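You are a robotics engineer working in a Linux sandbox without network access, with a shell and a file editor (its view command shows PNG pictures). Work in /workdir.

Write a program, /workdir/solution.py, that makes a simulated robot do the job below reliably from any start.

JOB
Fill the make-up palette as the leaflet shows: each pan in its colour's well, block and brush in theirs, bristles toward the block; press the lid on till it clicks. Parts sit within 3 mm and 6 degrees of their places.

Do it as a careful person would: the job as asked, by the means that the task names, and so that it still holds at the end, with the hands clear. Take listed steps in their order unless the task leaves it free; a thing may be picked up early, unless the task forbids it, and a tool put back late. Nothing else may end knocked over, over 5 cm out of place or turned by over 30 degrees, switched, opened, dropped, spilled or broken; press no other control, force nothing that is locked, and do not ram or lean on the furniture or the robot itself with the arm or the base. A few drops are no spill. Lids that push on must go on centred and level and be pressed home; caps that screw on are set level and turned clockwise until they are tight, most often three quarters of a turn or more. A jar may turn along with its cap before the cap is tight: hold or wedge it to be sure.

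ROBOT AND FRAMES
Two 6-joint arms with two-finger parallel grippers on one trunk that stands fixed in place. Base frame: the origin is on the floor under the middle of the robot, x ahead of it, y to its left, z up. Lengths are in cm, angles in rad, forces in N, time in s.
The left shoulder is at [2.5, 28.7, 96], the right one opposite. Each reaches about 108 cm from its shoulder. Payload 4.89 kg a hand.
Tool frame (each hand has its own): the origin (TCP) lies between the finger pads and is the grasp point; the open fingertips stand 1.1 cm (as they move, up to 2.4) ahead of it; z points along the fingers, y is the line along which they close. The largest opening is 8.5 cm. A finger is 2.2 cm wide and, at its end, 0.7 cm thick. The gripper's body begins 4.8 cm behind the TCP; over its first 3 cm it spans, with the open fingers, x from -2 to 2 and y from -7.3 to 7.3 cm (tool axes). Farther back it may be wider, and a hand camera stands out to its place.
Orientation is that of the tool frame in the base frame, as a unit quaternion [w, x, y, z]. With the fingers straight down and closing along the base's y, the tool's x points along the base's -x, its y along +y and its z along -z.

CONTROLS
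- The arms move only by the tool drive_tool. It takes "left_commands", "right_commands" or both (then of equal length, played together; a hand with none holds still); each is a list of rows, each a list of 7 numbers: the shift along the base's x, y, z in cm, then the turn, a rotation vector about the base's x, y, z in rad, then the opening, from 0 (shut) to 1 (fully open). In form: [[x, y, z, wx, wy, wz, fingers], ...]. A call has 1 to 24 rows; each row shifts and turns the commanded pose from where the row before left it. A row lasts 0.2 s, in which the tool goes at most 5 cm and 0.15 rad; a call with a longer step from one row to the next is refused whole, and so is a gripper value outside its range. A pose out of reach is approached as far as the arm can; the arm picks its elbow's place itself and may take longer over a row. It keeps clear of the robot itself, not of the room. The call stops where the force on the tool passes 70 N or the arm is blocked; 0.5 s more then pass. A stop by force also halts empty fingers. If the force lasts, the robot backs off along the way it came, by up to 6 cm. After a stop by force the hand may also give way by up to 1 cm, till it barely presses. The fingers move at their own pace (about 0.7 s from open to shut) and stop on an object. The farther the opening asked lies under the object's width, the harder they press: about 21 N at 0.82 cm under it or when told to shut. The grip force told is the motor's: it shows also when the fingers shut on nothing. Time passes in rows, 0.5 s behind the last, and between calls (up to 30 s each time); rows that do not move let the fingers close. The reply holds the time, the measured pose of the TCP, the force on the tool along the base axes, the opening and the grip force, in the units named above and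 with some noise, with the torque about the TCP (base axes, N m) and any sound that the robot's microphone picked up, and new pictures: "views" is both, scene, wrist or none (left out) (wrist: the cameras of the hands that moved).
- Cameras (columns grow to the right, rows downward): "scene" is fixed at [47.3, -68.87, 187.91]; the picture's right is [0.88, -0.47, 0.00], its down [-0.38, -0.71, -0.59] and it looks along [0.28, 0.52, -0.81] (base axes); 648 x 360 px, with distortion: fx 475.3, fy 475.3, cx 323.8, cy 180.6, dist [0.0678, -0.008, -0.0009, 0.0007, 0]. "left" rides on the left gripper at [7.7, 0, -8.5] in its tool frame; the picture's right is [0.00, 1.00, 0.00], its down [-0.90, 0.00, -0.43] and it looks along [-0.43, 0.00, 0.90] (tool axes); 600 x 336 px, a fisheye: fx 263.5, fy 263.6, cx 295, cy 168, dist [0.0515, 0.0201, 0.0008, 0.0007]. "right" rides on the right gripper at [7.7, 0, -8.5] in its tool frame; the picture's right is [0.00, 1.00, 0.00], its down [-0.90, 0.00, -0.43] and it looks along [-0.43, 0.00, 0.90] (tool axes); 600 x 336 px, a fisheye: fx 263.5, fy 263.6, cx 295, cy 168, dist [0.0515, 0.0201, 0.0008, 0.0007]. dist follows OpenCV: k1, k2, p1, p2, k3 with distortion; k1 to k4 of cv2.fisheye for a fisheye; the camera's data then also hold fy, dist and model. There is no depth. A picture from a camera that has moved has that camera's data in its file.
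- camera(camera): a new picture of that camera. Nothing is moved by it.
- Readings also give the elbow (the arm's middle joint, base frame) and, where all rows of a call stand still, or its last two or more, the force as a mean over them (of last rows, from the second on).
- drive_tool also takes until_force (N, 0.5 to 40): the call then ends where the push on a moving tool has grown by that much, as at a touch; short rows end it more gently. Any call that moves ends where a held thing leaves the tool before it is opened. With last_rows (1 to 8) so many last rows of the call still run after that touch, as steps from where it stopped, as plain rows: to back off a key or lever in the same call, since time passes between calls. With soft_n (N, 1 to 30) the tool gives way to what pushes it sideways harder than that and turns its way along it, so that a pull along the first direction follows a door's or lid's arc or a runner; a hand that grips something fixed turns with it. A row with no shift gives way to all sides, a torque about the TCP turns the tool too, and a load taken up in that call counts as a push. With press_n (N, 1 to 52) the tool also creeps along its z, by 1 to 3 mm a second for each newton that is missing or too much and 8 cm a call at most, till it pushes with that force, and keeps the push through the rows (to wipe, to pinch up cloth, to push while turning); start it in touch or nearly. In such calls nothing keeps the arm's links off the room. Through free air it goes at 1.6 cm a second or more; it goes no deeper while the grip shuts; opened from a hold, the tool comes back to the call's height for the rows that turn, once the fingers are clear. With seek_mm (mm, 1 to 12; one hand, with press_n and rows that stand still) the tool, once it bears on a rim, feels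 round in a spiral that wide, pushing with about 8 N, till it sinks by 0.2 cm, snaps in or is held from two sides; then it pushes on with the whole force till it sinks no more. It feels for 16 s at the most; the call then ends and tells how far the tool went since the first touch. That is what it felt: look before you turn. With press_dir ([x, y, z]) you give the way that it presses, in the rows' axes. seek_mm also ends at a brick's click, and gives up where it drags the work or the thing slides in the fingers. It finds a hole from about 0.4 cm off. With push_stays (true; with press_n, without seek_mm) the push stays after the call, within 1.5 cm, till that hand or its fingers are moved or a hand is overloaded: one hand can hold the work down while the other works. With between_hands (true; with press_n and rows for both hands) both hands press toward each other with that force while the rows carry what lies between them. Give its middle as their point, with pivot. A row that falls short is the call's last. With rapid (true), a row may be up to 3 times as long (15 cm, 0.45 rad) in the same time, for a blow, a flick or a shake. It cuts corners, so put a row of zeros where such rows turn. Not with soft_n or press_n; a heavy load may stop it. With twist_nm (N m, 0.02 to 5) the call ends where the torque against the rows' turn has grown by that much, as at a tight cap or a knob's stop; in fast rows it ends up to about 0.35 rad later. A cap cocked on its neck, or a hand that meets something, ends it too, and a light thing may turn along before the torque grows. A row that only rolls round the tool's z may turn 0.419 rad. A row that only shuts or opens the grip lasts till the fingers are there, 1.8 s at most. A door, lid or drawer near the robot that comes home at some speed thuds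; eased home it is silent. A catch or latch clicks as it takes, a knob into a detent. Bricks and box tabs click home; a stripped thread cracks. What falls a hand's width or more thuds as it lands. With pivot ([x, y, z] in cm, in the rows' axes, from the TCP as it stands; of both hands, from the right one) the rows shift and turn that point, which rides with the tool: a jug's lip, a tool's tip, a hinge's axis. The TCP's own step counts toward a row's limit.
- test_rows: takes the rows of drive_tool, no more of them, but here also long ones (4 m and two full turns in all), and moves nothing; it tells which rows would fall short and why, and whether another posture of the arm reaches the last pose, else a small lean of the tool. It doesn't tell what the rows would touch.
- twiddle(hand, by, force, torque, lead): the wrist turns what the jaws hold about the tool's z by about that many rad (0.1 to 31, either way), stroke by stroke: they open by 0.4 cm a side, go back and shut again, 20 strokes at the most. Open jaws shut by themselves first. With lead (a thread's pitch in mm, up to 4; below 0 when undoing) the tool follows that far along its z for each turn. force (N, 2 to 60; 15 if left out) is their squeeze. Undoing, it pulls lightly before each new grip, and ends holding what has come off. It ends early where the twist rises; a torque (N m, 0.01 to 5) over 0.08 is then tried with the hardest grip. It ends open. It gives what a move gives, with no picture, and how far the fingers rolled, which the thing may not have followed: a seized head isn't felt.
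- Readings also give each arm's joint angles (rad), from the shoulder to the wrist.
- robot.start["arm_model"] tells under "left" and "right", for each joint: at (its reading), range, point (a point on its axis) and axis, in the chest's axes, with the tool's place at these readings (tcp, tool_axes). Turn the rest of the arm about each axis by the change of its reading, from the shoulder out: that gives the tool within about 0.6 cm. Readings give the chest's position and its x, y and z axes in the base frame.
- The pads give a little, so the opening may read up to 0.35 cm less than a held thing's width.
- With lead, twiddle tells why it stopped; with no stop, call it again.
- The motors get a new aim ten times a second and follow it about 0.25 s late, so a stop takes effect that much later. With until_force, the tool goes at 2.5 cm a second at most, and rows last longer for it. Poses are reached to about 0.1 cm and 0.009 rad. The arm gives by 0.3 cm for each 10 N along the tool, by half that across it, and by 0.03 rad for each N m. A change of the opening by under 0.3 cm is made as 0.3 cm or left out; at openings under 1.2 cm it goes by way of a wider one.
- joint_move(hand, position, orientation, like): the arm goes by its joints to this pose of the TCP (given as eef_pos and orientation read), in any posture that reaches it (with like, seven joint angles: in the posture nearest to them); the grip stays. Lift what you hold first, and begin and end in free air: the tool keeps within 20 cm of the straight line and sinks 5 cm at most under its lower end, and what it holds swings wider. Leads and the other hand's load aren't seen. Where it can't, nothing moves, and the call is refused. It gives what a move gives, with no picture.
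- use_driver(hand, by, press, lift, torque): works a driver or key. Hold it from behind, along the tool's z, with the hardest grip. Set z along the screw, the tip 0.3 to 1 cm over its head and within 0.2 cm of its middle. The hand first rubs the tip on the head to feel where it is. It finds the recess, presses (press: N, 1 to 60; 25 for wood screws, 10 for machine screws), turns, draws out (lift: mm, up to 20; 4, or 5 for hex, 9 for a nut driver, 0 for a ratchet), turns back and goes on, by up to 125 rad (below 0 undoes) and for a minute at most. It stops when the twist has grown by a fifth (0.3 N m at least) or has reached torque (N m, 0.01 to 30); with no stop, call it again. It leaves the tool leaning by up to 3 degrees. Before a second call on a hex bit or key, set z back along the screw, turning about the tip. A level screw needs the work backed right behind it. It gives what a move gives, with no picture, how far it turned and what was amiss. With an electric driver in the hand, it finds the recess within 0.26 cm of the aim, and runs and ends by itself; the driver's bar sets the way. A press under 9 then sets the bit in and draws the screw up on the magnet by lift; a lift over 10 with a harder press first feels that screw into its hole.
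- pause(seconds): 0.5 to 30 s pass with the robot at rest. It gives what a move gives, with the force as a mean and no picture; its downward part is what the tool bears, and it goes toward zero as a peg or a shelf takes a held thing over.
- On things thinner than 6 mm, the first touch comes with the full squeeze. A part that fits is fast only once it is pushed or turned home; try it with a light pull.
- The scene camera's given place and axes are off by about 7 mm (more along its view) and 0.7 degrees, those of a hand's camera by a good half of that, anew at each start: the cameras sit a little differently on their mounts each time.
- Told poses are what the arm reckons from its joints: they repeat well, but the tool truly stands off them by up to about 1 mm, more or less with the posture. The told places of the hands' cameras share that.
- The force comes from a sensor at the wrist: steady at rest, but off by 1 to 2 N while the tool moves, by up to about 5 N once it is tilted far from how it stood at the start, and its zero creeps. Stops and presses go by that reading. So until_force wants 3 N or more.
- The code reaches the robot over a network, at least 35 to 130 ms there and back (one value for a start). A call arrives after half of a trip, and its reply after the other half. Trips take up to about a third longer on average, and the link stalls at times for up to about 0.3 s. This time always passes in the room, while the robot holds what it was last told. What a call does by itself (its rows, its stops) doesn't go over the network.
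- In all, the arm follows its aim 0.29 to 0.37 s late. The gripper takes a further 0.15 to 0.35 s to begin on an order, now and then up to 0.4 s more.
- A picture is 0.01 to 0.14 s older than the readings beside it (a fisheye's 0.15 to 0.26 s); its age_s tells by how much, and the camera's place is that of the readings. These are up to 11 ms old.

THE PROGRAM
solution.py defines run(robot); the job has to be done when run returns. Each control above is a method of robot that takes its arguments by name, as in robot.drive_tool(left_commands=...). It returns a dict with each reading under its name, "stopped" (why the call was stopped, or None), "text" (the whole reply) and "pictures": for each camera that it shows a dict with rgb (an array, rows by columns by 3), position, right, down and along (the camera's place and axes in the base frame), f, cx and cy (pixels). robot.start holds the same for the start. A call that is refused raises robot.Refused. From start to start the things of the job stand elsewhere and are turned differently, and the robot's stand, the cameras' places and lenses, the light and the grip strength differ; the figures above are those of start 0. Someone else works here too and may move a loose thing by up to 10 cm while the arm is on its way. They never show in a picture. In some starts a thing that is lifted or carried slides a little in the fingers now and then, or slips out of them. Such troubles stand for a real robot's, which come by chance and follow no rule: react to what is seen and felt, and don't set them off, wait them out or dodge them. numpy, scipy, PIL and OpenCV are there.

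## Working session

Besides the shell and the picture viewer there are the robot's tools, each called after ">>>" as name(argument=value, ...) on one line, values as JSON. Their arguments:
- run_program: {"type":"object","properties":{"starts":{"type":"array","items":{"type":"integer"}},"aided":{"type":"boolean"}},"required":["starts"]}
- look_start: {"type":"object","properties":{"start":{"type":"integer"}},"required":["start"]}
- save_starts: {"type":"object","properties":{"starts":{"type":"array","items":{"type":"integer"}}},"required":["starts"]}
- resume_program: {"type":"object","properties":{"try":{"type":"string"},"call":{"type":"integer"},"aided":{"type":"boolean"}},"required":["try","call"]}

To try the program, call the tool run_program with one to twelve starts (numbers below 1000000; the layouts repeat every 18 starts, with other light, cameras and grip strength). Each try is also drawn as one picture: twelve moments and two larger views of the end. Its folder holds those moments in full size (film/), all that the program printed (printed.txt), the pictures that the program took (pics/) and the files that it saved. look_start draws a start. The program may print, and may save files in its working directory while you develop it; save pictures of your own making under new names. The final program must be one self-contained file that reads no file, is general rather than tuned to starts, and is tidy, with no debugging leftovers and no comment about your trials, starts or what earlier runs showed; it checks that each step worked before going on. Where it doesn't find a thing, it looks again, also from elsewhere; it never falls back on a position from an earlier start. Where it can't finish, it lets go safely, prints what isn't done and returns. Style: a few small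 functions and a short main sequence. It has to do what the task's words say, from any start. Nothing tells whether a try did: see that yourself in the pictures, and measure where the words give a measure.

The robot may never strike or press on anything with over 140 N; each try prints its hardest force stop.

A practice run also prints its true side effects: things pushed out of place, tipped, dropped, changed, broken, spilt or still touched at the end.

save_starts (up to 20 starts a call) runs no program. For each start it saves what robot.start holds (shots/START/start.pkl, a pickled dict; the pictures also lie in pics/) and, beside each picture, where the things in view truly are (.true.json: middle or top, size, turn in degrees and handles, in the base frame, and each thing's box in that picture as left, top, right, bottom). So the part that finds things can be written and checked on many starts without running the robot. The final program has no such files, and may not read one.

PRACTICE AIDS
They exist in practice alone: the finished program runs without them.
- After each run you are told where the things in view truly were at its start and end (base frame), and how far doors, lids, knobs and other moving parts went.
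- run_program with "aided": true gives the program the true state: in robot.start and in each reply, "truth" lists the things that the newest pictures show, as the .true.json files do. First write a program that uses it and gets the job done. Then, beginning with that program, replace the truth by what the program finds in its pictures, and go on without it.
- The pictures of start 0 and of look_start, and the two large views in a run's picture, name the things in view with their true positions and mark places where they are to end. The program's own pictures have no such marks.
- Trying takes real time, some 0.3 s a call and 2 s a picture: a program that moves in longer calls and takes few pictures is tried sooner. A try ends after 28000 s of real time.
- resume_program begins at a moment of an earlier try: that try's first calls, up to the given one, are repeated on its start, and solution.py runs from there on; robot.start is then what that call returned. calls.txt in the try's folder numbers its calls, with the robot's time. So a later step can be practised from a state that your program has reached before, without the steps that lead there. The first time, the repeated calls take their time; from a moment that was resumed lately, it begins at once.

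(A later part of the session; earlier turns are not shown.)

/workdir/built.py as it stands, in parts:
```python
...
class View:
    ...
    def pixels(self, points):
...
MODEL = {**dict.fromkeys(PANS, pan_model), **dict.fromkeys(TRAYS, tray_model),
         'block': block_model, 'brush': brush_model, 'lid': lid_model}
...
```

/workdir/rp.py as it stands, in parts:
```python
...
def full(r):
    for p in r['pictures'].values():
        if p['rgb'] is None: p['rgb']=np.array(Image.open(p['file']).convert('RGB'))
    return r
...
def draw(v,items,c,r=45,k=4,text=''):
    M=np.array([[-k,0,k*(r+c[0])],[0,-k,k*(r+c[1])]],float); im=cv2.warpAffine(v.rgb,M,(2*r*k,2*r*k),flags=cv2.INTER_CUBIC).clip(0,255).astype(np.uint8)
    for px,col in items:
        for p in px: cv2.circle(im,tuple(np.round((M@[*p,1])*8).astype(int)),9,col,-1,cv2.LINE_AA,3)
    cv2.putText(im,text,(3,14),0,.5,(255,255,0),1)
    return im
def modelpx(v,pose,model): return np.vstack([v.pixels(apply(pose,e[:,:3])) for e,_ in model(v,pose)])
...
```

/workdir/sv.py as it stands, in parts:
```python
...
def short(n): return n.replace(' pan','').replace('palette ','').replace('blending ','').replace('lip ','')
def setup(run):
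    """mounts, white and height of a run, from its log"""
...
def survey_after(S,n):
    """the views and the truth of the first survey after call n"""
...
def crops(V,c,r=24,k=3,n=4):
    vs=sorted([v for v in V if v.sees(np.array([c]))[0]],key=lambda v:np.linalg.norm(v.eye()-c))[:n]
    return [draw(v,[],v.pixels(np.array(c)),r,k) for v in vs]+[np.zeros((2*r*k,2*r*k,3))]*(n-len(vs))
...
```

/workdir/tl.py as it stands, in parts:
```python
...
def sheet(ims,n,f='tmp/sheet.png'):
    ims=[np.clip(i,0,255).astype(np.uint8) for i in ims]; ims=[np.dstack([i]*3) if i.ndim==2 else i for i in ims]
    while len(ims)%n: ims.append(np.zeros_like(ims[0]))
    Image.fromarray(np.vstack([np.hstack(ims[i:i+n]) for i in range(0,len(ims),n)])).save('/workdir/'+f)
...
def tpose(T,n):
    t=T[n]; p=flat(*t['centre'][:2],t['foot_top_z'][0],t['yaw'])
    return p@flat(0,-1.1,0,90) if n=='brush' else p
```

View /workdir/tmp/sheet.png

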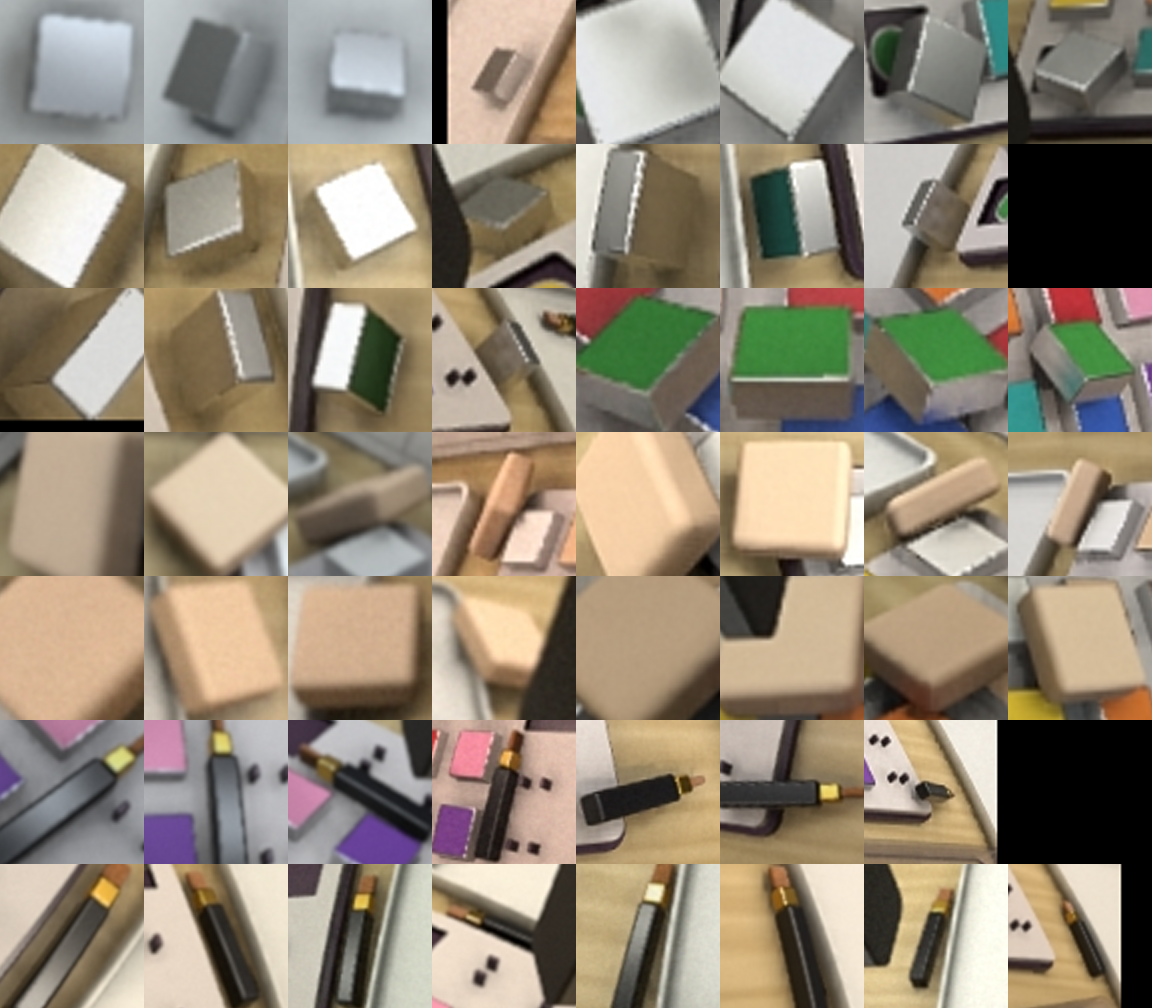

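```bash
cd /workdir; g(){ echo "== $1 $2"; grep -m1 -B$3 "$2" runs/016_start$1/log.txt | cut -c1-165; }; g 22 'TROUBLE the brown is not where' 4; g 22 'TROUBLE the green is not to' 3;  g 27 'TROUBLE the yellow is not where' 3; g 29 'TROUBLE the brush is not to' 3; g 29 'TROUBLE the brush is not where' 3; g 30 'TROUBLE the black does not' 5; g 30 'TROUBLE the orange is not' 2;  g 30 'TROUBLE the brush is not wh' 3; g 30 'TROUBLE the block is not wh' 3; g 33 'TROUBLE the block is not wh' 3; g 33 'TROUBLE the fingers' 5; g 34 'TROUBLE the blue' 2;  g 26 'TROUBLE the case is not' 5; g 32 'TROUBLE the case is not' 4
```

```text
== 22 TROUBLE the brown is not where
 32  113s MOVE brown L37/-2>-27c2.2 relay
 33  117s  part brown 0.31 -
 33  117s  part purple 0.22 -
 33  117s  follow brown 0.36 [-0.66  0.27  0.  ] [-0.   0.  -7.9] E[-1.17  0.26  0.72] -13 tilt31
 33  117s TROUBLE the brown is not where it was
== 22 TROUBLE the green is not to
230  762s  part green 0.04 -
230  762s  part brush 0.66 [84.54  5.74 74.46] yaw 173.7 lean 0 E[0.15 0.06 0.06] -0
230  762s  part block 0.69 [92.73 47.47 74.46] yaw 4.2 lean 0 E[0.03 0.07 0.11] -1
230  762s TROUBLE the green is not to be seen
== 27 TROUBLE the yellow is not where
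115  303s MOVE yellow L20/129>-3c1.8
117  312s  part yellow 0.24 -
117  312s  follow yellow 0.32 [-0.13  0.23  0.  ] [  0.    0.  -33.7] E[-6.79 -0.19  0.12] -36
117  312s TROUBLE the yellow is not where it was
== 29 TROUBLE the brush is not to
259  818s  part green 0.00 -
259  818s  part brush 0.15 -
259  818s  part block 0.78 [101.58  47.93  74.03] yaw -12.3 lean 0 E[-0.22 -0.17 -0.02] 1
259  818s TROUBLE the brush is not to be seen
== 29 TROUBLE the brush is not where
269  879s MOVE brush R38/43>0c10.1[tw-35 ro15] relay
270  912s  part brush 0.19 -
270  912s  follow brush 0.16 [-0.35 -0.01  0.  ] [  0.    0.  -12.8] E[ 0.7  -0.33  0.03] -11
270  912s TROUBLE the brush is not where it was
== 30 TROUBLE the black does not
 25   92s  held 0.69 [-0.   -0.12 -0.  ] [ 0. -0.  0.] E[ 0.19 -0.02  0.06] -0 tilt1 gap 2.79
 27   97s  in [0.07 0.03 0.45] [ 0.2 -0.  -0.2] True [0.6, -0.4, -1.1]
 29  104s  in [-0.06 -0.    0.07] [-0.4 -0.   0.3] True [-0.1, -0.6, 0.5]
 31  107s  follow case 1.00 [ 0.01 -0.2   0.  ] [ 0.  0. -0.] E[ 0.09 -0.02  0.08] 0
 31  107s  sits black 1.00 0.07 0.4 [0] [0.04 0.06 0.  ] [0.  0.  0.4] E[0.16 0.04 0.03] 0
 31  107s TROUBLE the black does not sit in its place
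== 30 TROUBLE the orange is not
106  314s  part orange 0.34 -
106  314s  follow orange 0.61 [ 0.31 -0.08  0.  ] [0.  0.  0.6] E[ 0.13 -0.07  0.13] -0
106  314s TROUBLE the orange is not where it was
== 30 TROUBLE the brush is not wh
202  609s MOVE brush R20/2>-62c9.5w relay
204  618s  part brush 0.20 -
204  618s  follow brush 0.09 [0.13 0.   0.  ] [ 0.   0.  -1.3] E[0.07 0.05 0.08] -4
204  618s TROUBLE the brush is not where it was
== 30 TROUBLE the block is not wh
257  808s MOVE block L5/6>-2c1.1
259  816s  part block 0.09 -
259  816s  follow block 0.23 [0.08 0.19 0.  ] [ 0.   0.  -4.2] E[9.01 1.92 0.13] 1
259  816s TROUBLE the block is not where it was
== 33 TROUBLE the block is not wh
103  302s  fallen block 0.43 0.63 [89.84 26.15 77.21] yaw 6.4 lean 16 E[-12.65 -21.68   3.13] 8
103  302s MOVE block L-5/6>-26c2.2 relay
105  338s  follow block 0.35 [-0.84  0.17  0.  ] [-0.  0. -1.] E[-13.47 -21.61   3.36] 7
105  338s TROUBLE the block is not where it was
== 33 TROUBLE the fingers
161  575s MOVE block L-6/8>-26c2.2 relay
163  611s  follow block 0.71 [0.75 0.25 0.  ] [-0.  -0.   0.8] E[-11.44 -21.25   2.43] 10
163  611s  aim [0.75 0.25 0.  ] [-0.  -0.   0.8] room 1.37
165  614s  down [ 0.01 -0.01 -0.03] [-0.1 -0.2  0. ] False [0.3, 0.9, -1.0]
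166  616s  gap 3.08 0.1 [0.9, 1.1, -1.4]
168  618s TROUBLE the fingers did not get round the block
== 34 TROUBLE the blue
131  365s  part teal 0.83 [80.6  35.64 74.56] yaw 20.6 lean 0 E[ 0.1  -0.16  0.21] 1
131  365s  follow blue 0.16 [-0.39 -0.07  0.  ] [  0.    0.  -19.5] E[-2.62 -6.87  0.21] -23
131  365s TROUBLE the blue is not where it was
== 26 TROUBLE the case is not
268  880s  part block 0.56 [104.5   38.12  74.11] yaw 14.1 lean 0 E[-0.   -0.08  0.06] 1
268  880s  aim [0.14 0.01 0.  ] [0.  0.  0.8] room 1.09
270  884s  down [-0.02 -0.04 -0.07] [ 0.  -0.2 -0. ] False [0.8, 0.2, 1.5]
271  886s  gap 3.48 14.9 [1.0, 0.5, 3.7]
272  890s  follow case 0.69 [-0.01 -0.04  0.  ] [0.  0.  0.2] E[-0.05 -0.03  0.11] 0
276  900s TROUBLE the case is not where it was
== 32 TROUBLE the case is not
269  820s  aim [0.04 0.04 0.  ] [ 0.   0.  -0.8] room 1.61
271  824s  down [-0.03  0.02 -0.01] [-0.3 -0.1  0.1] False [-1.4, 1.1, 1.5]
272  826s  gap 3.48 15.5 [-0.9, 1.1, 4.1]
273  829s  follow case 0.67 [ 0.   -0.04  0.  ] [0.  0.  0.4] E[-0.08 -0.13  0.07] 1
277  838s TROUBLE the case is not where it was
```

```bash
cd /workdir; cat > t34.py <<'E'
from sv import *
def at(S,n):
    L,C,M,W,h=S; r=full(C[n][2]); side=list(r['pictures'])[0]; T={}
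    for k in range(n+1):
        for t in C[k][2].get('truth') or []: T[short(t['name'])]=t
    return mk(r,side,M[side],W[side]),T
if __name__=='__main__':
    ims=[]
    for s,n,name in ((29,270,'brush'),(30,204,'brush'),(30,31,'black'),(30,106,'orange')):
        S=setup(f'016_start{s}'); v,T=at(S,n); p=tpose(T,name)
        ims.append(draw(v,[(modelpx(v,p,MODEL[name])[::2],(0,255,0))],v.pixels(np.array(T[name]['centre'])),70,2))
    for s,n in ((29,249),(30,190)):
        V,T=survey_after(setup(f'016_start{s}'),n-9); ims+=crops(V,T['brush']['centre'],35,4,2)
    sheet(ims,4)
E
python3 t34.py
```

```text
(no output)
```

View /workdir/tmp/sheet.png

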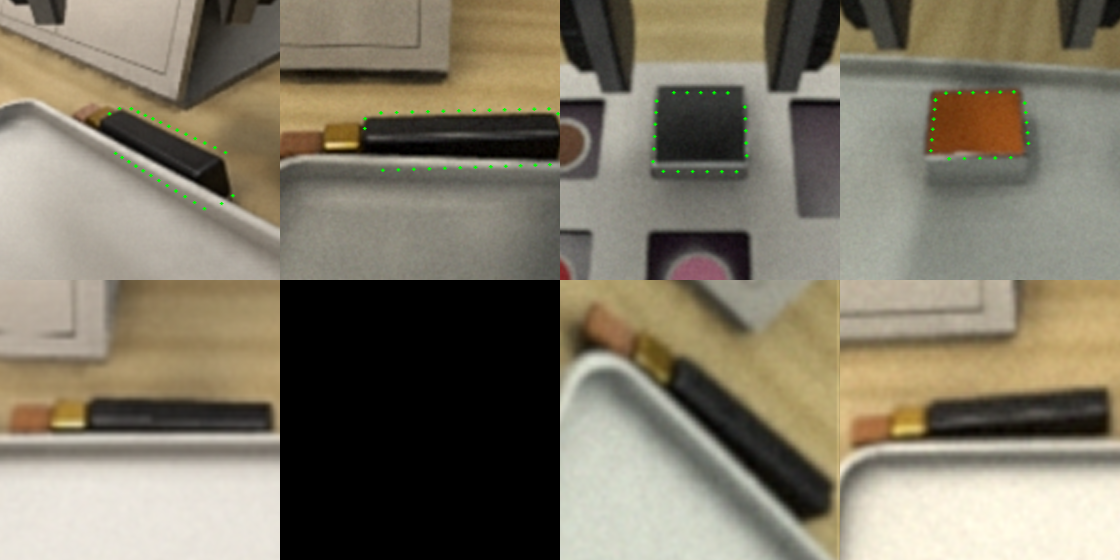

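```bash
cd /workdir/src; wc -l *.py; cat a_base.py b_see.py
```

```text
  125 a_base.py
   38 arm.py
  423 b_see.py
  207 c_scene.py
  174 d_arm.py
   57 dev.py
  125 e_plan.py
  366 f_steps.py
 1515 total
"""Fill the make-up palette as its leaflet shows and press the lid on.

Lengths are in cm and angles in degrees. A pose is a 4x4 matrix; a thing's own
frame has its origin in the middle of its underside.
"""
import itertools
from collections import Counter, defaultdict, namedtuple
from contextlib import suppress
from functools import cache

import cv2
import numpy as np
from scipy.ndimage import gaussian_filter1d, grey_closing, maximum_filter, minimum_filter
from scipy.optimize import least_squares
from scipy.spatial.transform import Rotation

# ----------------------------------------------------------------- the things

LEAFLET_ROWS = (('black', 'brown', 'beige', 'white'),
                ('pink', 'red', 'orange', 'yellow'),
                ('purple', 'blue', 'teal', 'green'))
PANS = [name for row in LEAFLET_ROWS for name in row]
PARTS = PANS + ['brush', 'block']
TRAYS = ['left tray', 'right tray']
SIZE = {**dict.fromkeys(PANS, (2.8, 2.8, 1.3)), **dict.fromkeys(TRAYS, (16, 24, 1.27)),
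        'block': (4, 4, 1.5), 'brush': (5, 1, 1.2), 'case': (24.4, 15.2, 1.2), 'lid': (24.4, 15.2, 2.4)}
PLATE_TOP, PLATE_HALF, WELL_FLOOR, WELL_PLAY = 1.2, (11.85, 7.27), 0.7, 0.07
# Places in the case's frame: x, y, z and yaw. The brush's bristles point along its own x.
SEAT = {name: (3.8 - 4.4 * i, 4.4 - 4.4 * j, WELL_FLOOR, 0)
        for j, row in enumerate(LEAFLET_ROWS) for i, name in enumerate(row)}
SEAT.update(block=(8.6, 3.8, WELL_FLOOR, 0), brush=(8.6, -3.42, PLATE_TOP, 90), lid=(0, 0, 0.8, 0))
SAME_AFTER = {**dict.fromkeys(PANS + ['block'], 90), 'lid': 180, 'brush': 360}
PEGS, PEG_HALF, PEG_TOP = list(itertools.product((7.9, 9.3), (-1.3, -4.7))), (0.3, 0.3), 2.0
# How far above its place a thing stops if it misses the opening.
RIM = {**dict.fromkeys(PANS + ['block'], PLATE_TOP - WELL_FLOOR), 'brush': PEG_TOP - PLATE_TOP, 'lid': 0.5}
BRISTLE_TIP = 4.7
HANDLE_HALF, HANDLE_TOP = (2.5, 0.5), 3.75
TRAY_FLOOR, TRAY_WALL = 0.4, 0.4
LEAFLET_HALF_WIDTH, LEAFLET_LEAN = 21, 20
USUAL_TABLE = 74.0

# Red, green and blue as a share of the case's light plate.
COLOUR = {'black': (0.30, 0.31, 0.32), 'brown': (0.54, 0.39, 0.31), 'beige': (0.88, 0.76, 0.62),
          'white': (1.10, 1.14, 1.15), 'pink': (1.04, 0.74, 0.89), 'red': (0.86, 0.34, 0.37),
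          'orange': (1.03, 0.63, 0.34), 'yellow': (0.96, 0.84, 0.30), 'purple': (0.64, 0.46, 0.88),
          'blue': (0.35, 0.50, 0.91), 'teal': (0.31, 0.69, 0.70), 'green': (0.43, 0.80, 0.46),
          'block': (1.05, 0.99, 0.86), 'bristles': (0.76, 0.55, 0.37), 'handle': (0.41, 0.34, 0.41)}


# ------------------------------------------------------------------- geometry

def turn(axis, angle):
    return Rotation.from_euler(axis, angle, degrees=True).as_matrix()


def frame(place=(0, 0, 0), axes=np.eye(3)):
    pose = np.eye(4)
    pose[:3, :3], pose[:3, 3] = axes, place
    return pose


def flat(x, y, z, yaw=0):
    return frame((x, y, z), turn('z', yaw))


def nudge(step):
    """The pose of a shift and a rotation vector."""
    return frame(step[:3], Rotation.from_rotvec(step[3:6]).as_matrix())


def apply(pose, points):
    return np.asarray(points, float) @ pose[:3, :3].T + pose[:3, 3]


def inverse(pose):
    return frame(-pose[:3, 3] @ pose[:3, :3], pose[:3, :3].T)


def yaw_of(pose):
    return np.degrees(np.arctan2(pose[1, 0] - pose[0, 1], pose[0, 0] + pose[1, 1]))


def lean_of(pose):
    return np.degrees(np.arccos(min(pose[2, 2], 1)))


def distance(one, other):
    """Between two poses, in plan."""
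    return np.linalg.norm(one[:2, 3] - other[:2, 3])


def wrap(angle, period=360):
    return (angle + period / 2) % period - period / 2


def grid(half_x, half_y, step):
    """Points of a plane, as an array of rows (y) by columns (x) by 3."""
    nx, ny = round(half_x / step), round(half_y / step)
    x, y = np.meshgrid(np.arange(-nx, nx + 1) * step, np.arange(-ny, ny + 1) * step)
    return np.dstack([x, y, np.zeros_like(x)])


def outside(points, half, centre=(0, 0)):
    """How far points lie outside a rectangle, in plan; negative within."""
    over = np.abs(points[..., :2] - centre) - half[:2]
    return np.linalg.norm(np.maximum(over, 0), axis=-1) + np.minimum(over.max(-1), 0)


def rectangle(centre, half, spacing, corner=0.3, sign=1):
    """Points along a level rectangle's sides, each with its outward normal: n by 6."""
    edges = []
    for across, side in itertools.product((0, 1), (-1, 1)):
        reach = half[1 - across] - corner
        for along in np.linspace(-reach, reach, max(2, round(2 * reach / spacing) + 1)):
            edge = np.r_[centre, 0., 0, 0]
            edge[across] += side * half[across]
            edge[1 - across] += along
            edge[3 + across] = side * sign
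            edges.append(edge)
    return np.array(edges)


def tip_length(gap):
    """How far the fingertips stand ahead of the TCP."""
    return np.interp(gap, (2.8, 4.3, 6.5, 8.5), (2.37, 2.19, 1.75, 1.05))
# ------------------------------------------------------------------- pictures

class View:
    """A picture with its camera. `mount` is the error of the camera's seat, `white` the plate's colour."""

    def __init__(self, picture, mount=np.eye(4), white=200, tool=None, gap=0):
        self.lens, self.mount, self.white, self.tool, self.gap = picture, mount, white, tool, gap
        self.rgb = picture['rgb'].astype(np.float32)
        self.told = frame(picture['position'], np.array([picture[k] for k in ('right', 'down', 'along')]).T)

    def eye(self):
        return (self.told @ self.mount)[:3, 3]

    def spot(self, height):
        """The point at this height that the camera looks at."""
        return self.eye() + self.told[:3, 2] * (height - self.eye()[2]) / self.told[2, 2]

    def pixels(self, points):
        x, y, z = np.moveaxis(apply(inverse(self.told @ self.mount), points), -1, 0)
        lens, k = self.lens, self.lens['dist']
        if lens.get('model') == 'fisheye':
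            radius = np.hypot(x, y) + 1e-9
            angle = np.minimum(np.arctan2(radius, z), 1.5)
            scale = angle * np.polyval([*k[::-1], 1], angle ** 2) / radius
            u, v = x * scale, y * scale
        else:
            x, y = x / z, y / z
            square = x * x + y * y
            scale = np.polyval([k[4], k[1], k[0], 1], np.minimum(square, 2))
            u = x * scale + 2 * k[2] * x * y + k[3] * (square + 2 * x * x)
            v = y * scale + 2 * k[3] * x * y + k[2] * (square + 2 * y * y)
        return np.stack([lens['f'] * u + lens['cx'], lens['fy'] * v + lens['cy']], -1)

    def sample(self, pixels):
        where = pixels.astype(np.float32).reshape(len(pixels), -1, 2)
        colours = cv2.remap(self.rgb, where, None, cv2.INTER_CUBIC, borderMode=cv2.BORDER_REPLICATE)
        return ((np.maximum(colours, 0) + 8) / self.white).astype(np.float32).reshape(*pixels.shape[:-1], 3)

    def colours(self, points):
        return self.sample(self.pixels(points))

    def sees(self, points):
        """Which points lie in the picture and not behind the camera's own fingers."""
        pixels, size = self.pixels(points), np.array(self.rgb.shape[1::-1])
        seen = ((pixels > 3) & (pixels < size - 4)).all(-1) & (np.linalg.norm(pixels - size / 2, axis=-1) < 305)
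        if self.tool is None:
            return seen
        eye = apply(inverse(self.tool), self.eye())
        ray = apply(inverse(self.tool), points) - eye
        for face in (1.2, -1.2):
            share = (face - eye[0]) / np.minimum(ray[..., 0], -1e-6)
            side = np.abs(eye[1] + share * ray[..., 1]) - self.gap / 2
            back = tip_length(self.gap) + 0.15 - eye[2] - share * ray[..., 2]
            finger = (back > 0) & (side > -0.15) & (side < 1.1 + 0.35 * back)
            seen &= ~((share < 1) & (finger | (back > np.where(side < 0, 4.4, 3.7))))
        return seen


def likeness(colours, name, richer=0.3):
    """From 1 for a named colour in any usual light to 0 for another one. Cameras differ in saturation by `richer`."""
    change, tint = np.log(colours / COLOUR[name]), np.log(COLOUR[name]) - np.log(COLOUR[name]).mean()
    shade = change.mean(-1)
    hue = change - shade[..., None]
    excused = (richer * hue @ tint) ** 2 / (richer ** 2 * tint @ tint + 0.09 ** 2)
    return np.exp(-0.5 * (((hue ** 2).sum(-1) - excused) / 0.09 ** 2 + (shade / 0.5) ** 2))


def colour_name(colour):
    return max(PANS, key=lambda name: likeness(colour, name))


def warmth(colours):
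    """About 0 on white things and 1 on the wooden table."""
    return np.log(colours[..., 0] / colours[..., 2]) / 0.4


# -------------------------------------------------------------- fitting edges
# Each of the first functions turns colour profiles, taken across an edge from
# within, into a signal that rises where the edge lies.

def darker(profiles):
    return -profiles.mean(-1)


def lighter(profiles):
    return np.minimum(profiles.mean(-1), 0.6)


def warmer(profiles):
    return 0.3 * np.clip(warmth(profiles), 0, 1)


def dark_line(profiles):
    shade = np.log(profiles.mean(-1))
    return 0.25 * np.cumsum(np.maximum(grey_closing(shade, (1, 29)) - shade, 0), axis=1)


def leaving(colour):
    """The edge of a face of this colour, whatever lies beyond it."""
    def signal(profiles):
        change = np.log(profiles / colour)
        shade = change.mean(-1, keepdims=True)
        return 0.3 * np.tanh(np.linalg.norm(change - 0.4 * shade, axis=-1) / 0.45)
    return signal


def find_edges(view, pose, edges, signal, reach):
    """Look up to `reach` to either side of a model's edge points for the edge in the picture.

    Gives the model's points that were found, their pixels and the edge's normals there.
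    """
    points, normals = apply(pose, edges[:, :3]), edges[:, 3:] @ pose[:3, :3].T
    at = view.pixels(points)
    along = view.pixels(points + 0.01 * np.cross(pose[:3, 2], normals)) - at
    along /= np.linalg.norm(along, axis=1, keepdims=True) + 1e-12
    across = along[:, ::-1] * (1, -1)
    scale = ((view.pixels(points + 0.01 * normals) - at) * across).sum(1) / 0.01
    across *= np.sign(scale)[:, None]
    limit = np.clip(reach * np.abs(scale), 2, 25)
    steps = np.arange(-limit.max() - 5, limit.max() + 5, 0.25)
    lines = at[:, None] + steps[:, None] * across[:, None]
    profiles = sum(view.sample(lines + k * along[:, None]) for k in (-1.5, 0, 1.5)) / 3
    slope = 4 * gaussian_filter1d(signal(profiles), 2.0, axis=1, order=1)
    peaks = (slope == maximum_filter(slope, (1, 5))) & (np.abs(steps) <= limit[:, None])
    best, rows = np.where(peaks, slope, 0).argmax(1).clip(1, len(steps) - 2), np.arange(len(at))
    before, top, after = (slope[rows, best + k] for k in (-1, 0, 1))
    offset = steps[best] + 0.125 * (before - after) / np.minimum(before - 2 * top + after, -1e-6)
    good = peaks[rows, best] & (top > 0.012) & view.sees(points)
    return edges[good, :3], (at + offset[:, None] * across)[good], across[good]


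def misfit(view, pose, found):
    """How far, in pixels, the found edges lie outside the model's."""
    points, pixels, normals = found
    return ((pixels - view.pixels(apply(pose, points))) * normals).sum(1)


LEVEL = np.array([1, 1, 0, 0, 0, 0.3])
SPACE = np.array([1, 1, 1, 0.3, 0.3, 0.3])
UNROLLED = np.array([1, 1, 1, 0, 0.3, 0.3])
IN_FINGERS = np.array([0.2, 0.06, 0.03, 0.003, 0.02, 0.003])


def fit(views, guess, model, reaches, doubt=LEVEL):
    """Move a model until its edges lie on the pictures'. Gives its pose and the share that fits.

    `model(view, pose)` lists edges with their signals. `doubt` is how far the guess may be off in
    its three shifts and three turns (rad). Blur makes all edges seem a little farther in or out;
    that much is fitted along.
    """
    x = np.zeros(7)
    for reach in reaches:
        pose = guess @ nudge(x[:6] * doubt)
        wanted = [(view, edges, signal) for view in views for edges, signal in model(view, pose)]
        found = [(view, find_edges(view, pose, edges, signal, reach)) for view, edges, signal in wanted]

        def errors(x):
            return np.concatenate([misfit(view, guess @ nudge(x[:6] * doubt), hits) - x[6] for view, hits in found])

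        x = least_squares(lambda x: np.r_[soften(errors(x), 0.4 + 3 * reach), x], x).x
    pose = guess @ nudge(x[:6] * doubt)
    visible = sum(max(view.sees(apply(pose, edges[:, :3])).sum(), 0.3 * len(edges)) for view, edges, _ in wanted)
    return pose, (np.abs(errors(x)) < 1.2).sum() / visible


def soften(errors, scale):
    """Residuals whose squares grow only slowly beyond `scale`, so that strays count little."""
    return np.sign(errors) * scale * np.sqrt(np.log1p((errors / scale) ** 2))


# --------------------------------------------------------------------- models

def silhouette(view, pose, half, bottom, top, spacing, corner):
    """A box's outline: the foot of the sides that face the camera and the top of the others."""
    edges = rectangle((0, 0, top), half, spacing, corner)
    edges[((apply(inverse(pose), view.eye()) - edges[:, :3]) * edges[:, 3:]).sum(1) > 0, 2] = bottom
    return edges


def face_colour(view, pose, height):
    return np.median(view.colours(apply(pose, grid(0.7, 0.7, 0.1) + (0, 0, height))), axis=(0, 1))


def pan_model(view, pose):
    return [(rectangle((0, 0, 1.3), (1.315, 1.315), 0.2), leaving(face_colour(view, pose, 1.3)))]


def block_model(view, pose):
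    return [(rectangle((0, 0, 1.42), (1.9, 1.9), 0.25, 0.5), leaving(face_colour(view, pose, 1.5)))]


def brush_model(view, pose):
    return [(silhouette(view, pose, (2.48, 0.48), 0.05, 1.15, 0.2, 0.2), lighter)]


def lid_model(view, pose):
    return [(rectangle((0, 0, 0.1), (12.15, 7.55), 0.4, 1.3), dark_line),
            (silhouette(view, pose, HANDLE_HALF, 2.45, HANDLE_TOP - 0.05, 0.15, 0.25), lighter)]


def tray_model(view, pose):
    return [(silhouette(view, pose, (8, 12), 0.3, 1.2, 0.5, 1.8), warmer)]


def case_model(filled=()):
    """The light plate's outline and its empty wells."""
    edges = [rectangle((0, 0, PLATE_TOP), PLATE_HALF, 0.6, corner=1.2)]
    for name in PANS + ['block']:
        if name not in filled:
            half = (SIZE[name][0] + WELL_PLAY) / 2
            edges.append(rectangle((*SEAT[name][:2], PLATE_TOP), (half, half), 0.5, corner=0.4, sign=-1))
    return lambda view, pose: [(np.vstack(edges), darker)]


def held_model(name):
    """Between the fingers a top's sides lie in shade, so the outline of the side toward the camera stands in."""
    def model(view, pose):
        (rim, top), = MODEL[name](view, pose)
        half, near = SIZE[name][0] / 2, np.sign(apply(inverse(pose), view.eye())[0])
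        front = leaving(np.median(view.colours(apply(pose, grid(0, 0.9, 0.2) + (near * half, 0, 0.45))), axis=(0, 1)))
        flanks = np.array([(near * (half - 0.1), side * view.gap / 2, z, 0, side, 0)
                           for side in (-1, 1) for z in np.linspace(0.25, 0.9, 7)])
        if name in PANS:
            return [(rim[rim[:, 3] != 0], top), (flanks, front)]
        foot = rectangle((0, 0, 0.06), (half - 0.06, half), 0.2, 0.6)
        return [(rim[rim[:, 3] == -near], top), (np.vstack([foot[foot[:, 3] == near], flanks]), front)]
    return MODEL[name] if name in ('brush', 'lid') else model


MODEL = {**dict.fromkeys(PANS, pan_model), **dict.fromkeys(TRAYS, tray_model),
         'block': block_model, 'brush': brush_model, 'lid': lid_model}


# ------------------------------------------------------------------ searching

def plane(centre, half, height, step):
    return grid(*half, step) + (*centre[:2], height)


def spun(image, yaw, flags=0):
    """A map of the table turned about its middle."""
    size = np.array(image.shape[1::-1])
    spin = cv2.getRotationMatrix2D(tuple((size - 1) / 2), float(yaw), 1)
    return cv2.warpAffine(image, spin, tuple(size), flags=cv2.INTER_LINEAR | flags, borderMode=cv2.BORDER_REPLICATE)


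def search(views, points, skip, maps, patterns, yaws, height):
    """Slide and turn patterns over a level plane as the views show it. Gives the best score and pose.

    `maps(colours)` gives one map for each of `patterns(local points)`. A pattern is a pair of masks:
    where its map should be high and where low. `skip` marks points that belong to other things.
    `height` is that of the plane above the thing's underside.
    """
    step = points[0, 1, 0] - points[0, 0, 0]
    seen = [view.sees(points) & ~skip for view in views]
    layers = sum(np.array(maps(view.colours(points))) * mask for view, mask in zip(views, seen))
    layers, known = np.float32(layers / np.maximum(sum(seen), 1)), np.float32(sum(seen) > 0)
    around = grid(23, 23, step)
    radius = np.linalg.norm(around[np.any(patterns(around), axis=(0, 1))], axis=-1).max()
    kernels = [[np.float32(mask / mask.sum()) for mask in masks] for masks in patterns(grid(radius, radius, step))]

    def mean(layer, kernel):
        total, share = (cv2.filter2D(image, -1, kernel, borderType=cv2.BORDER_CONSTANT) for image in (layer, known))
        return total / np.maximum(share, 1e-3), share

    best = -1, None
    for yaw in yaws:
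        score = 1
        for layer, pair in zip(layers, kernels):
            (high, share), (low, other) = (mean(layer, spun(kernel, -yaw)) for kernel in pair)
            score = score * np.maximum(high - low, 0) * np.clip(np.minimum(share, other) / 0.8, 0, 1) ** 2
        if score.max() > best[0]:
            best = score.max(), flat(*points.reshape(-1, 3)[score.argmax()] - (0, 0, height), yaw)
    return best


def search_case(view, points, yaws):
    """The best match of the light plate with its dark wells and rim, as score and pose."""
    step = points[0, 1, 0] - points[0, 0, 0]
    shade, seen = view.colours(points).min(-1), view.sees(points)
    shade[~seen] = np.median(shade)
    shade -= cv2.GaussianBlur(shade, (0, 0), 3 / step)
    local = grid(14.5, 14.5, step)
    rim = outside(local, PLATE_HALF)
    wells = np.min([outside(local, np.array(SIZE[name]) / 2, SEAT[name][:2]) for name in PANS + ['block']], axis=0)
    plate, inside = cv2.GaussianBlur(np.float32((rim < 0) & (wells > 0)), (0, 0), 1), rim < 0.3
    pattern, best = (plate - plate[inside].mean()) * inside, (-1, None)
    for yaw in yaws:
        match, energy = (cv2.filter2D(image, -1, spun(np.float32(kernel), -yaw), borderType=cv2.BORDER_CONSTANT)
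                         for image, kernel in ((shade, pattern), (shade ** 2, inside)))
        score = match / np.sqrt((energy + 0.003 * inside.sum()) * (pattern ** 2).sum())
        if score.max() > best[0]:
            best = score.max(), flat(*points.reshape(-1, 3)[score.argmax()] - (0, 0, PLATE_TOP), yaw)
    return best


def wood(colours):
    return np.clip(warmth(colours), 0, 1)


def search_tray(views, points, skip):
    def patterns(local):
        rim = outside(local, (8, 12))
        return [((rim > 0) & (rim < 1.5), (rim < 0) & (rim > -1.5))]

    return search(views, points, skip, lambda colours: [wood(colours)], patterns, range(-90, 90, 3), 1.0)


def search_leaflet(views, points, skip):
    """The leaflet's foot is a long line with wood before it and beside both ends. Its x points back."""
    def patterns(local):
        back, along = local[..., 0], local[..., 1]
        front, foot, span = np.abs(back + 0.6) < 0.6, np.abs(back - 0.6) < 0.6, np.abs(along) < LEAFLET_HALF_WIDTH
        ends = [np.abs(along - side * LEAFLET_HALF_WIDTH) < 2 for side in (-1, 1)]
        return [(front & span, foot & span)] + [(foot & end & ~span, foot & end & span) for end in ends]

    score, pose = search(views, points, skip, lambda colours: [wood(colours)] * 3, patterns, range(-20, 21), 0)
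    return score ** (1 / 3), pose


def darkness(colours):
    """How much darker than their surroundings narrow things are; glints on them don't count."""
    shade = minimum_filter(np.log(colours.mean(-1)), 3)
    return np.clip(grey_closing(shade, 17) - shade, 0, 0.8)


def search_brush(views, points, skip):
    def patterns(local):
        handle, tuft = outside(local, (2.4, 0.45)), outside(local, (0.5, 0.35), (BRISTLE_TIP - 0.6, 0))
        return [(handle < 0, (handle > 0.6) & (handle < 1.4)), (tuft < 0, (tuft > 0.4) & (tuft < 1))]

    return search(views, points, skip, lambda colours: [darkness(colours), likeness(colours, 'bristles', 0)],
                  patterns, range(-180, 180, 8), mark('brush'))


def search_lid(views, points, skip):
    """The clear lid is found by its purple handle."""
    def patterns(local):
        handle = outside(local, HANDLE_HALF)
        return [(handle < 0, (handle > 0.6) & (handle < 1.6))] * 2

    return search(views, points, skip, lambda colours: [darkness(colours), likeness(colours, 'handle')],
                  patterns, range(-90, 90, 3), mark('lid'))


def squareness(shade, size):
    """High in the middle of an upright square, `size` pixels wide, with four edges and a plain inside."""
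    length, inner, sides = round(0.75 * size), (round(0.68 * size),) * 2, []
    for axis in (0, 1):
        mean = cv2.blur(shade, (1, length) if axis else (length, 1))
        slope = np.linalg.norm(np.roll(mean, 1, axis) - np.roll(mean, -1, axis), axis=-1)
        slope = maximum_filter(slope, (1, 3) if axis else (3, 1))
        sides += [np.roll(slope, side * round(size / 2), axis) for side in (-1, 1)]
    edge = 4 / sum(1 / (side + 1e-3) for side in sides)
    spread = np.sqrt(np.maximum(cv2.blur(shade ** 2, inner) - cv2.blur(shade, inner) ** 2, 0).sum(-1))
    return edge / (edge + 0.1 + 2 * spread)


def search_squares(views, points, skip, names):
    """For each of these pans, or for the block: the best square of its colour, as name, score and pose."""
    size = round(0.96 * SIZE[names[0]][0] / (points[0, 1, 0] - points[0, 0, 0]))
    seen = np.float32([view.sees(points) for view in views])
    weights = (seen + 1e-3)[..., None] / (seen + 1e-3).sum(0)[..., None]
    colours, yaws = sum(view.colours(points) * weight for view, weight in zip(views, weights)), np.arange(-45, 45, 6)
    shade = np.log(colours + 0.06)
    scores = np.array([spun(squareness(spun(shade, yaw), size), yaw, cv2.WARP_INVERSE_MAP) for yaw in yaws])
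    whole = cv2.blur(seen.max(0), (size, size), borderType=cv2.BORDER_CONSTANT) > 0.97
    best, face = scores.max(0) * whole * ~skip, cv2.blur(colours, (size // 2,) * 2)
    for name in names:
        score = best * np.sqrt(likeness(face, name))
        row, column = np.unravel_index(score.argmax(), score.shape)
        yaw = yaws[scores[:, row, column].argmax()]
        yield name, score[row, column], flat(*points[row, column] - (0, 0, SIZE[name][2]), yaw)


def candidates(views, centre, half, names, skip):
    """Likely places of things that lie on a level plane about `centre`, as name, score and pose."""
    for group in ([name for name in names if name in PANS], ['block'], ['brush'], ['lid']):
        if group and group[0] in names:
            finder = {'brush': search_brush, 'lid': search_lid}.get(group[0])
            points = plane(centre, half, centre[2] + mark(group[0]), 0.2 if finder else 0.1)
            if finder:
                score, pose = finder(views, points, skip(points))
                yield group[0], 1.4 * score, pose
            else:
                yield from search_squares(views, points, skip(points), group)


def mark(name):
    """The height of what a search goes by: the brush's middle, the lid's handle and the others' top."""
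    return {'brush': SIZE['brush'][2] / 2, 'lid': HANDLE_TOP - 0.3}.get(name, SIZE[name][2])


def calibrate(views, case):
    """Fit a hand camera's mount to several of its pictures of the empty case, whose height is known.

    Gives the mount, the case's pose and the views that agree.
    """
    model, found = case_model(), {}
    near = plane(case[:3, 3], (16, 16), case[2, 3] + PLATE_TOP, 0.25)
    for view in views:
        view.mount = np.eye(4)
        guess = search_case(view, near, yaw_of(case) + np.arange(-3, 4))[1]
        pose, share = fit([view], guess, model, (0.6, 0.4, 0.2), SPACE)
        if share > 0.7 and distance(pose, case) < 2.2:
            found[view] = find_edges(view, pose, *model(view, pose)[0], 0.15)

    def errors(x):
        for view in views:
            view.mount = nudge(x[:6])
        return [misfit(view, case @ flat(x[6], x[7], 0, x[8]), hits) - x[9] for view, hits in found.items()]

    def residuals(x):
        return np.concatenate(errors(x) + [x * (1, 1, 1, 50, 50, 50, 0.01, 0.01, 0.01, 1)])

    x = least_squares(residuals, least_squares(residuals, np.zeros(10)).x, loss='cauchy', f_scale=0.6).x
    agreeing = [view for view, misses in zip(found, errors(x)) if np.median(np.abs(misses)) < 0.7]
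    return nudge(x[:6]), case @ flat(x[6], x[7], 0, x[8]), agreeing


def plate_colour(views, case):
    points = apply(case, rectangle((0, 0, PLATE_TOP), (11.35, 6.7), 0.5)[:, :3])
    return np.median(np.vstack([(view.colours(points) * view.white)[view.sees(points)] for view in views]), axis=0)
```

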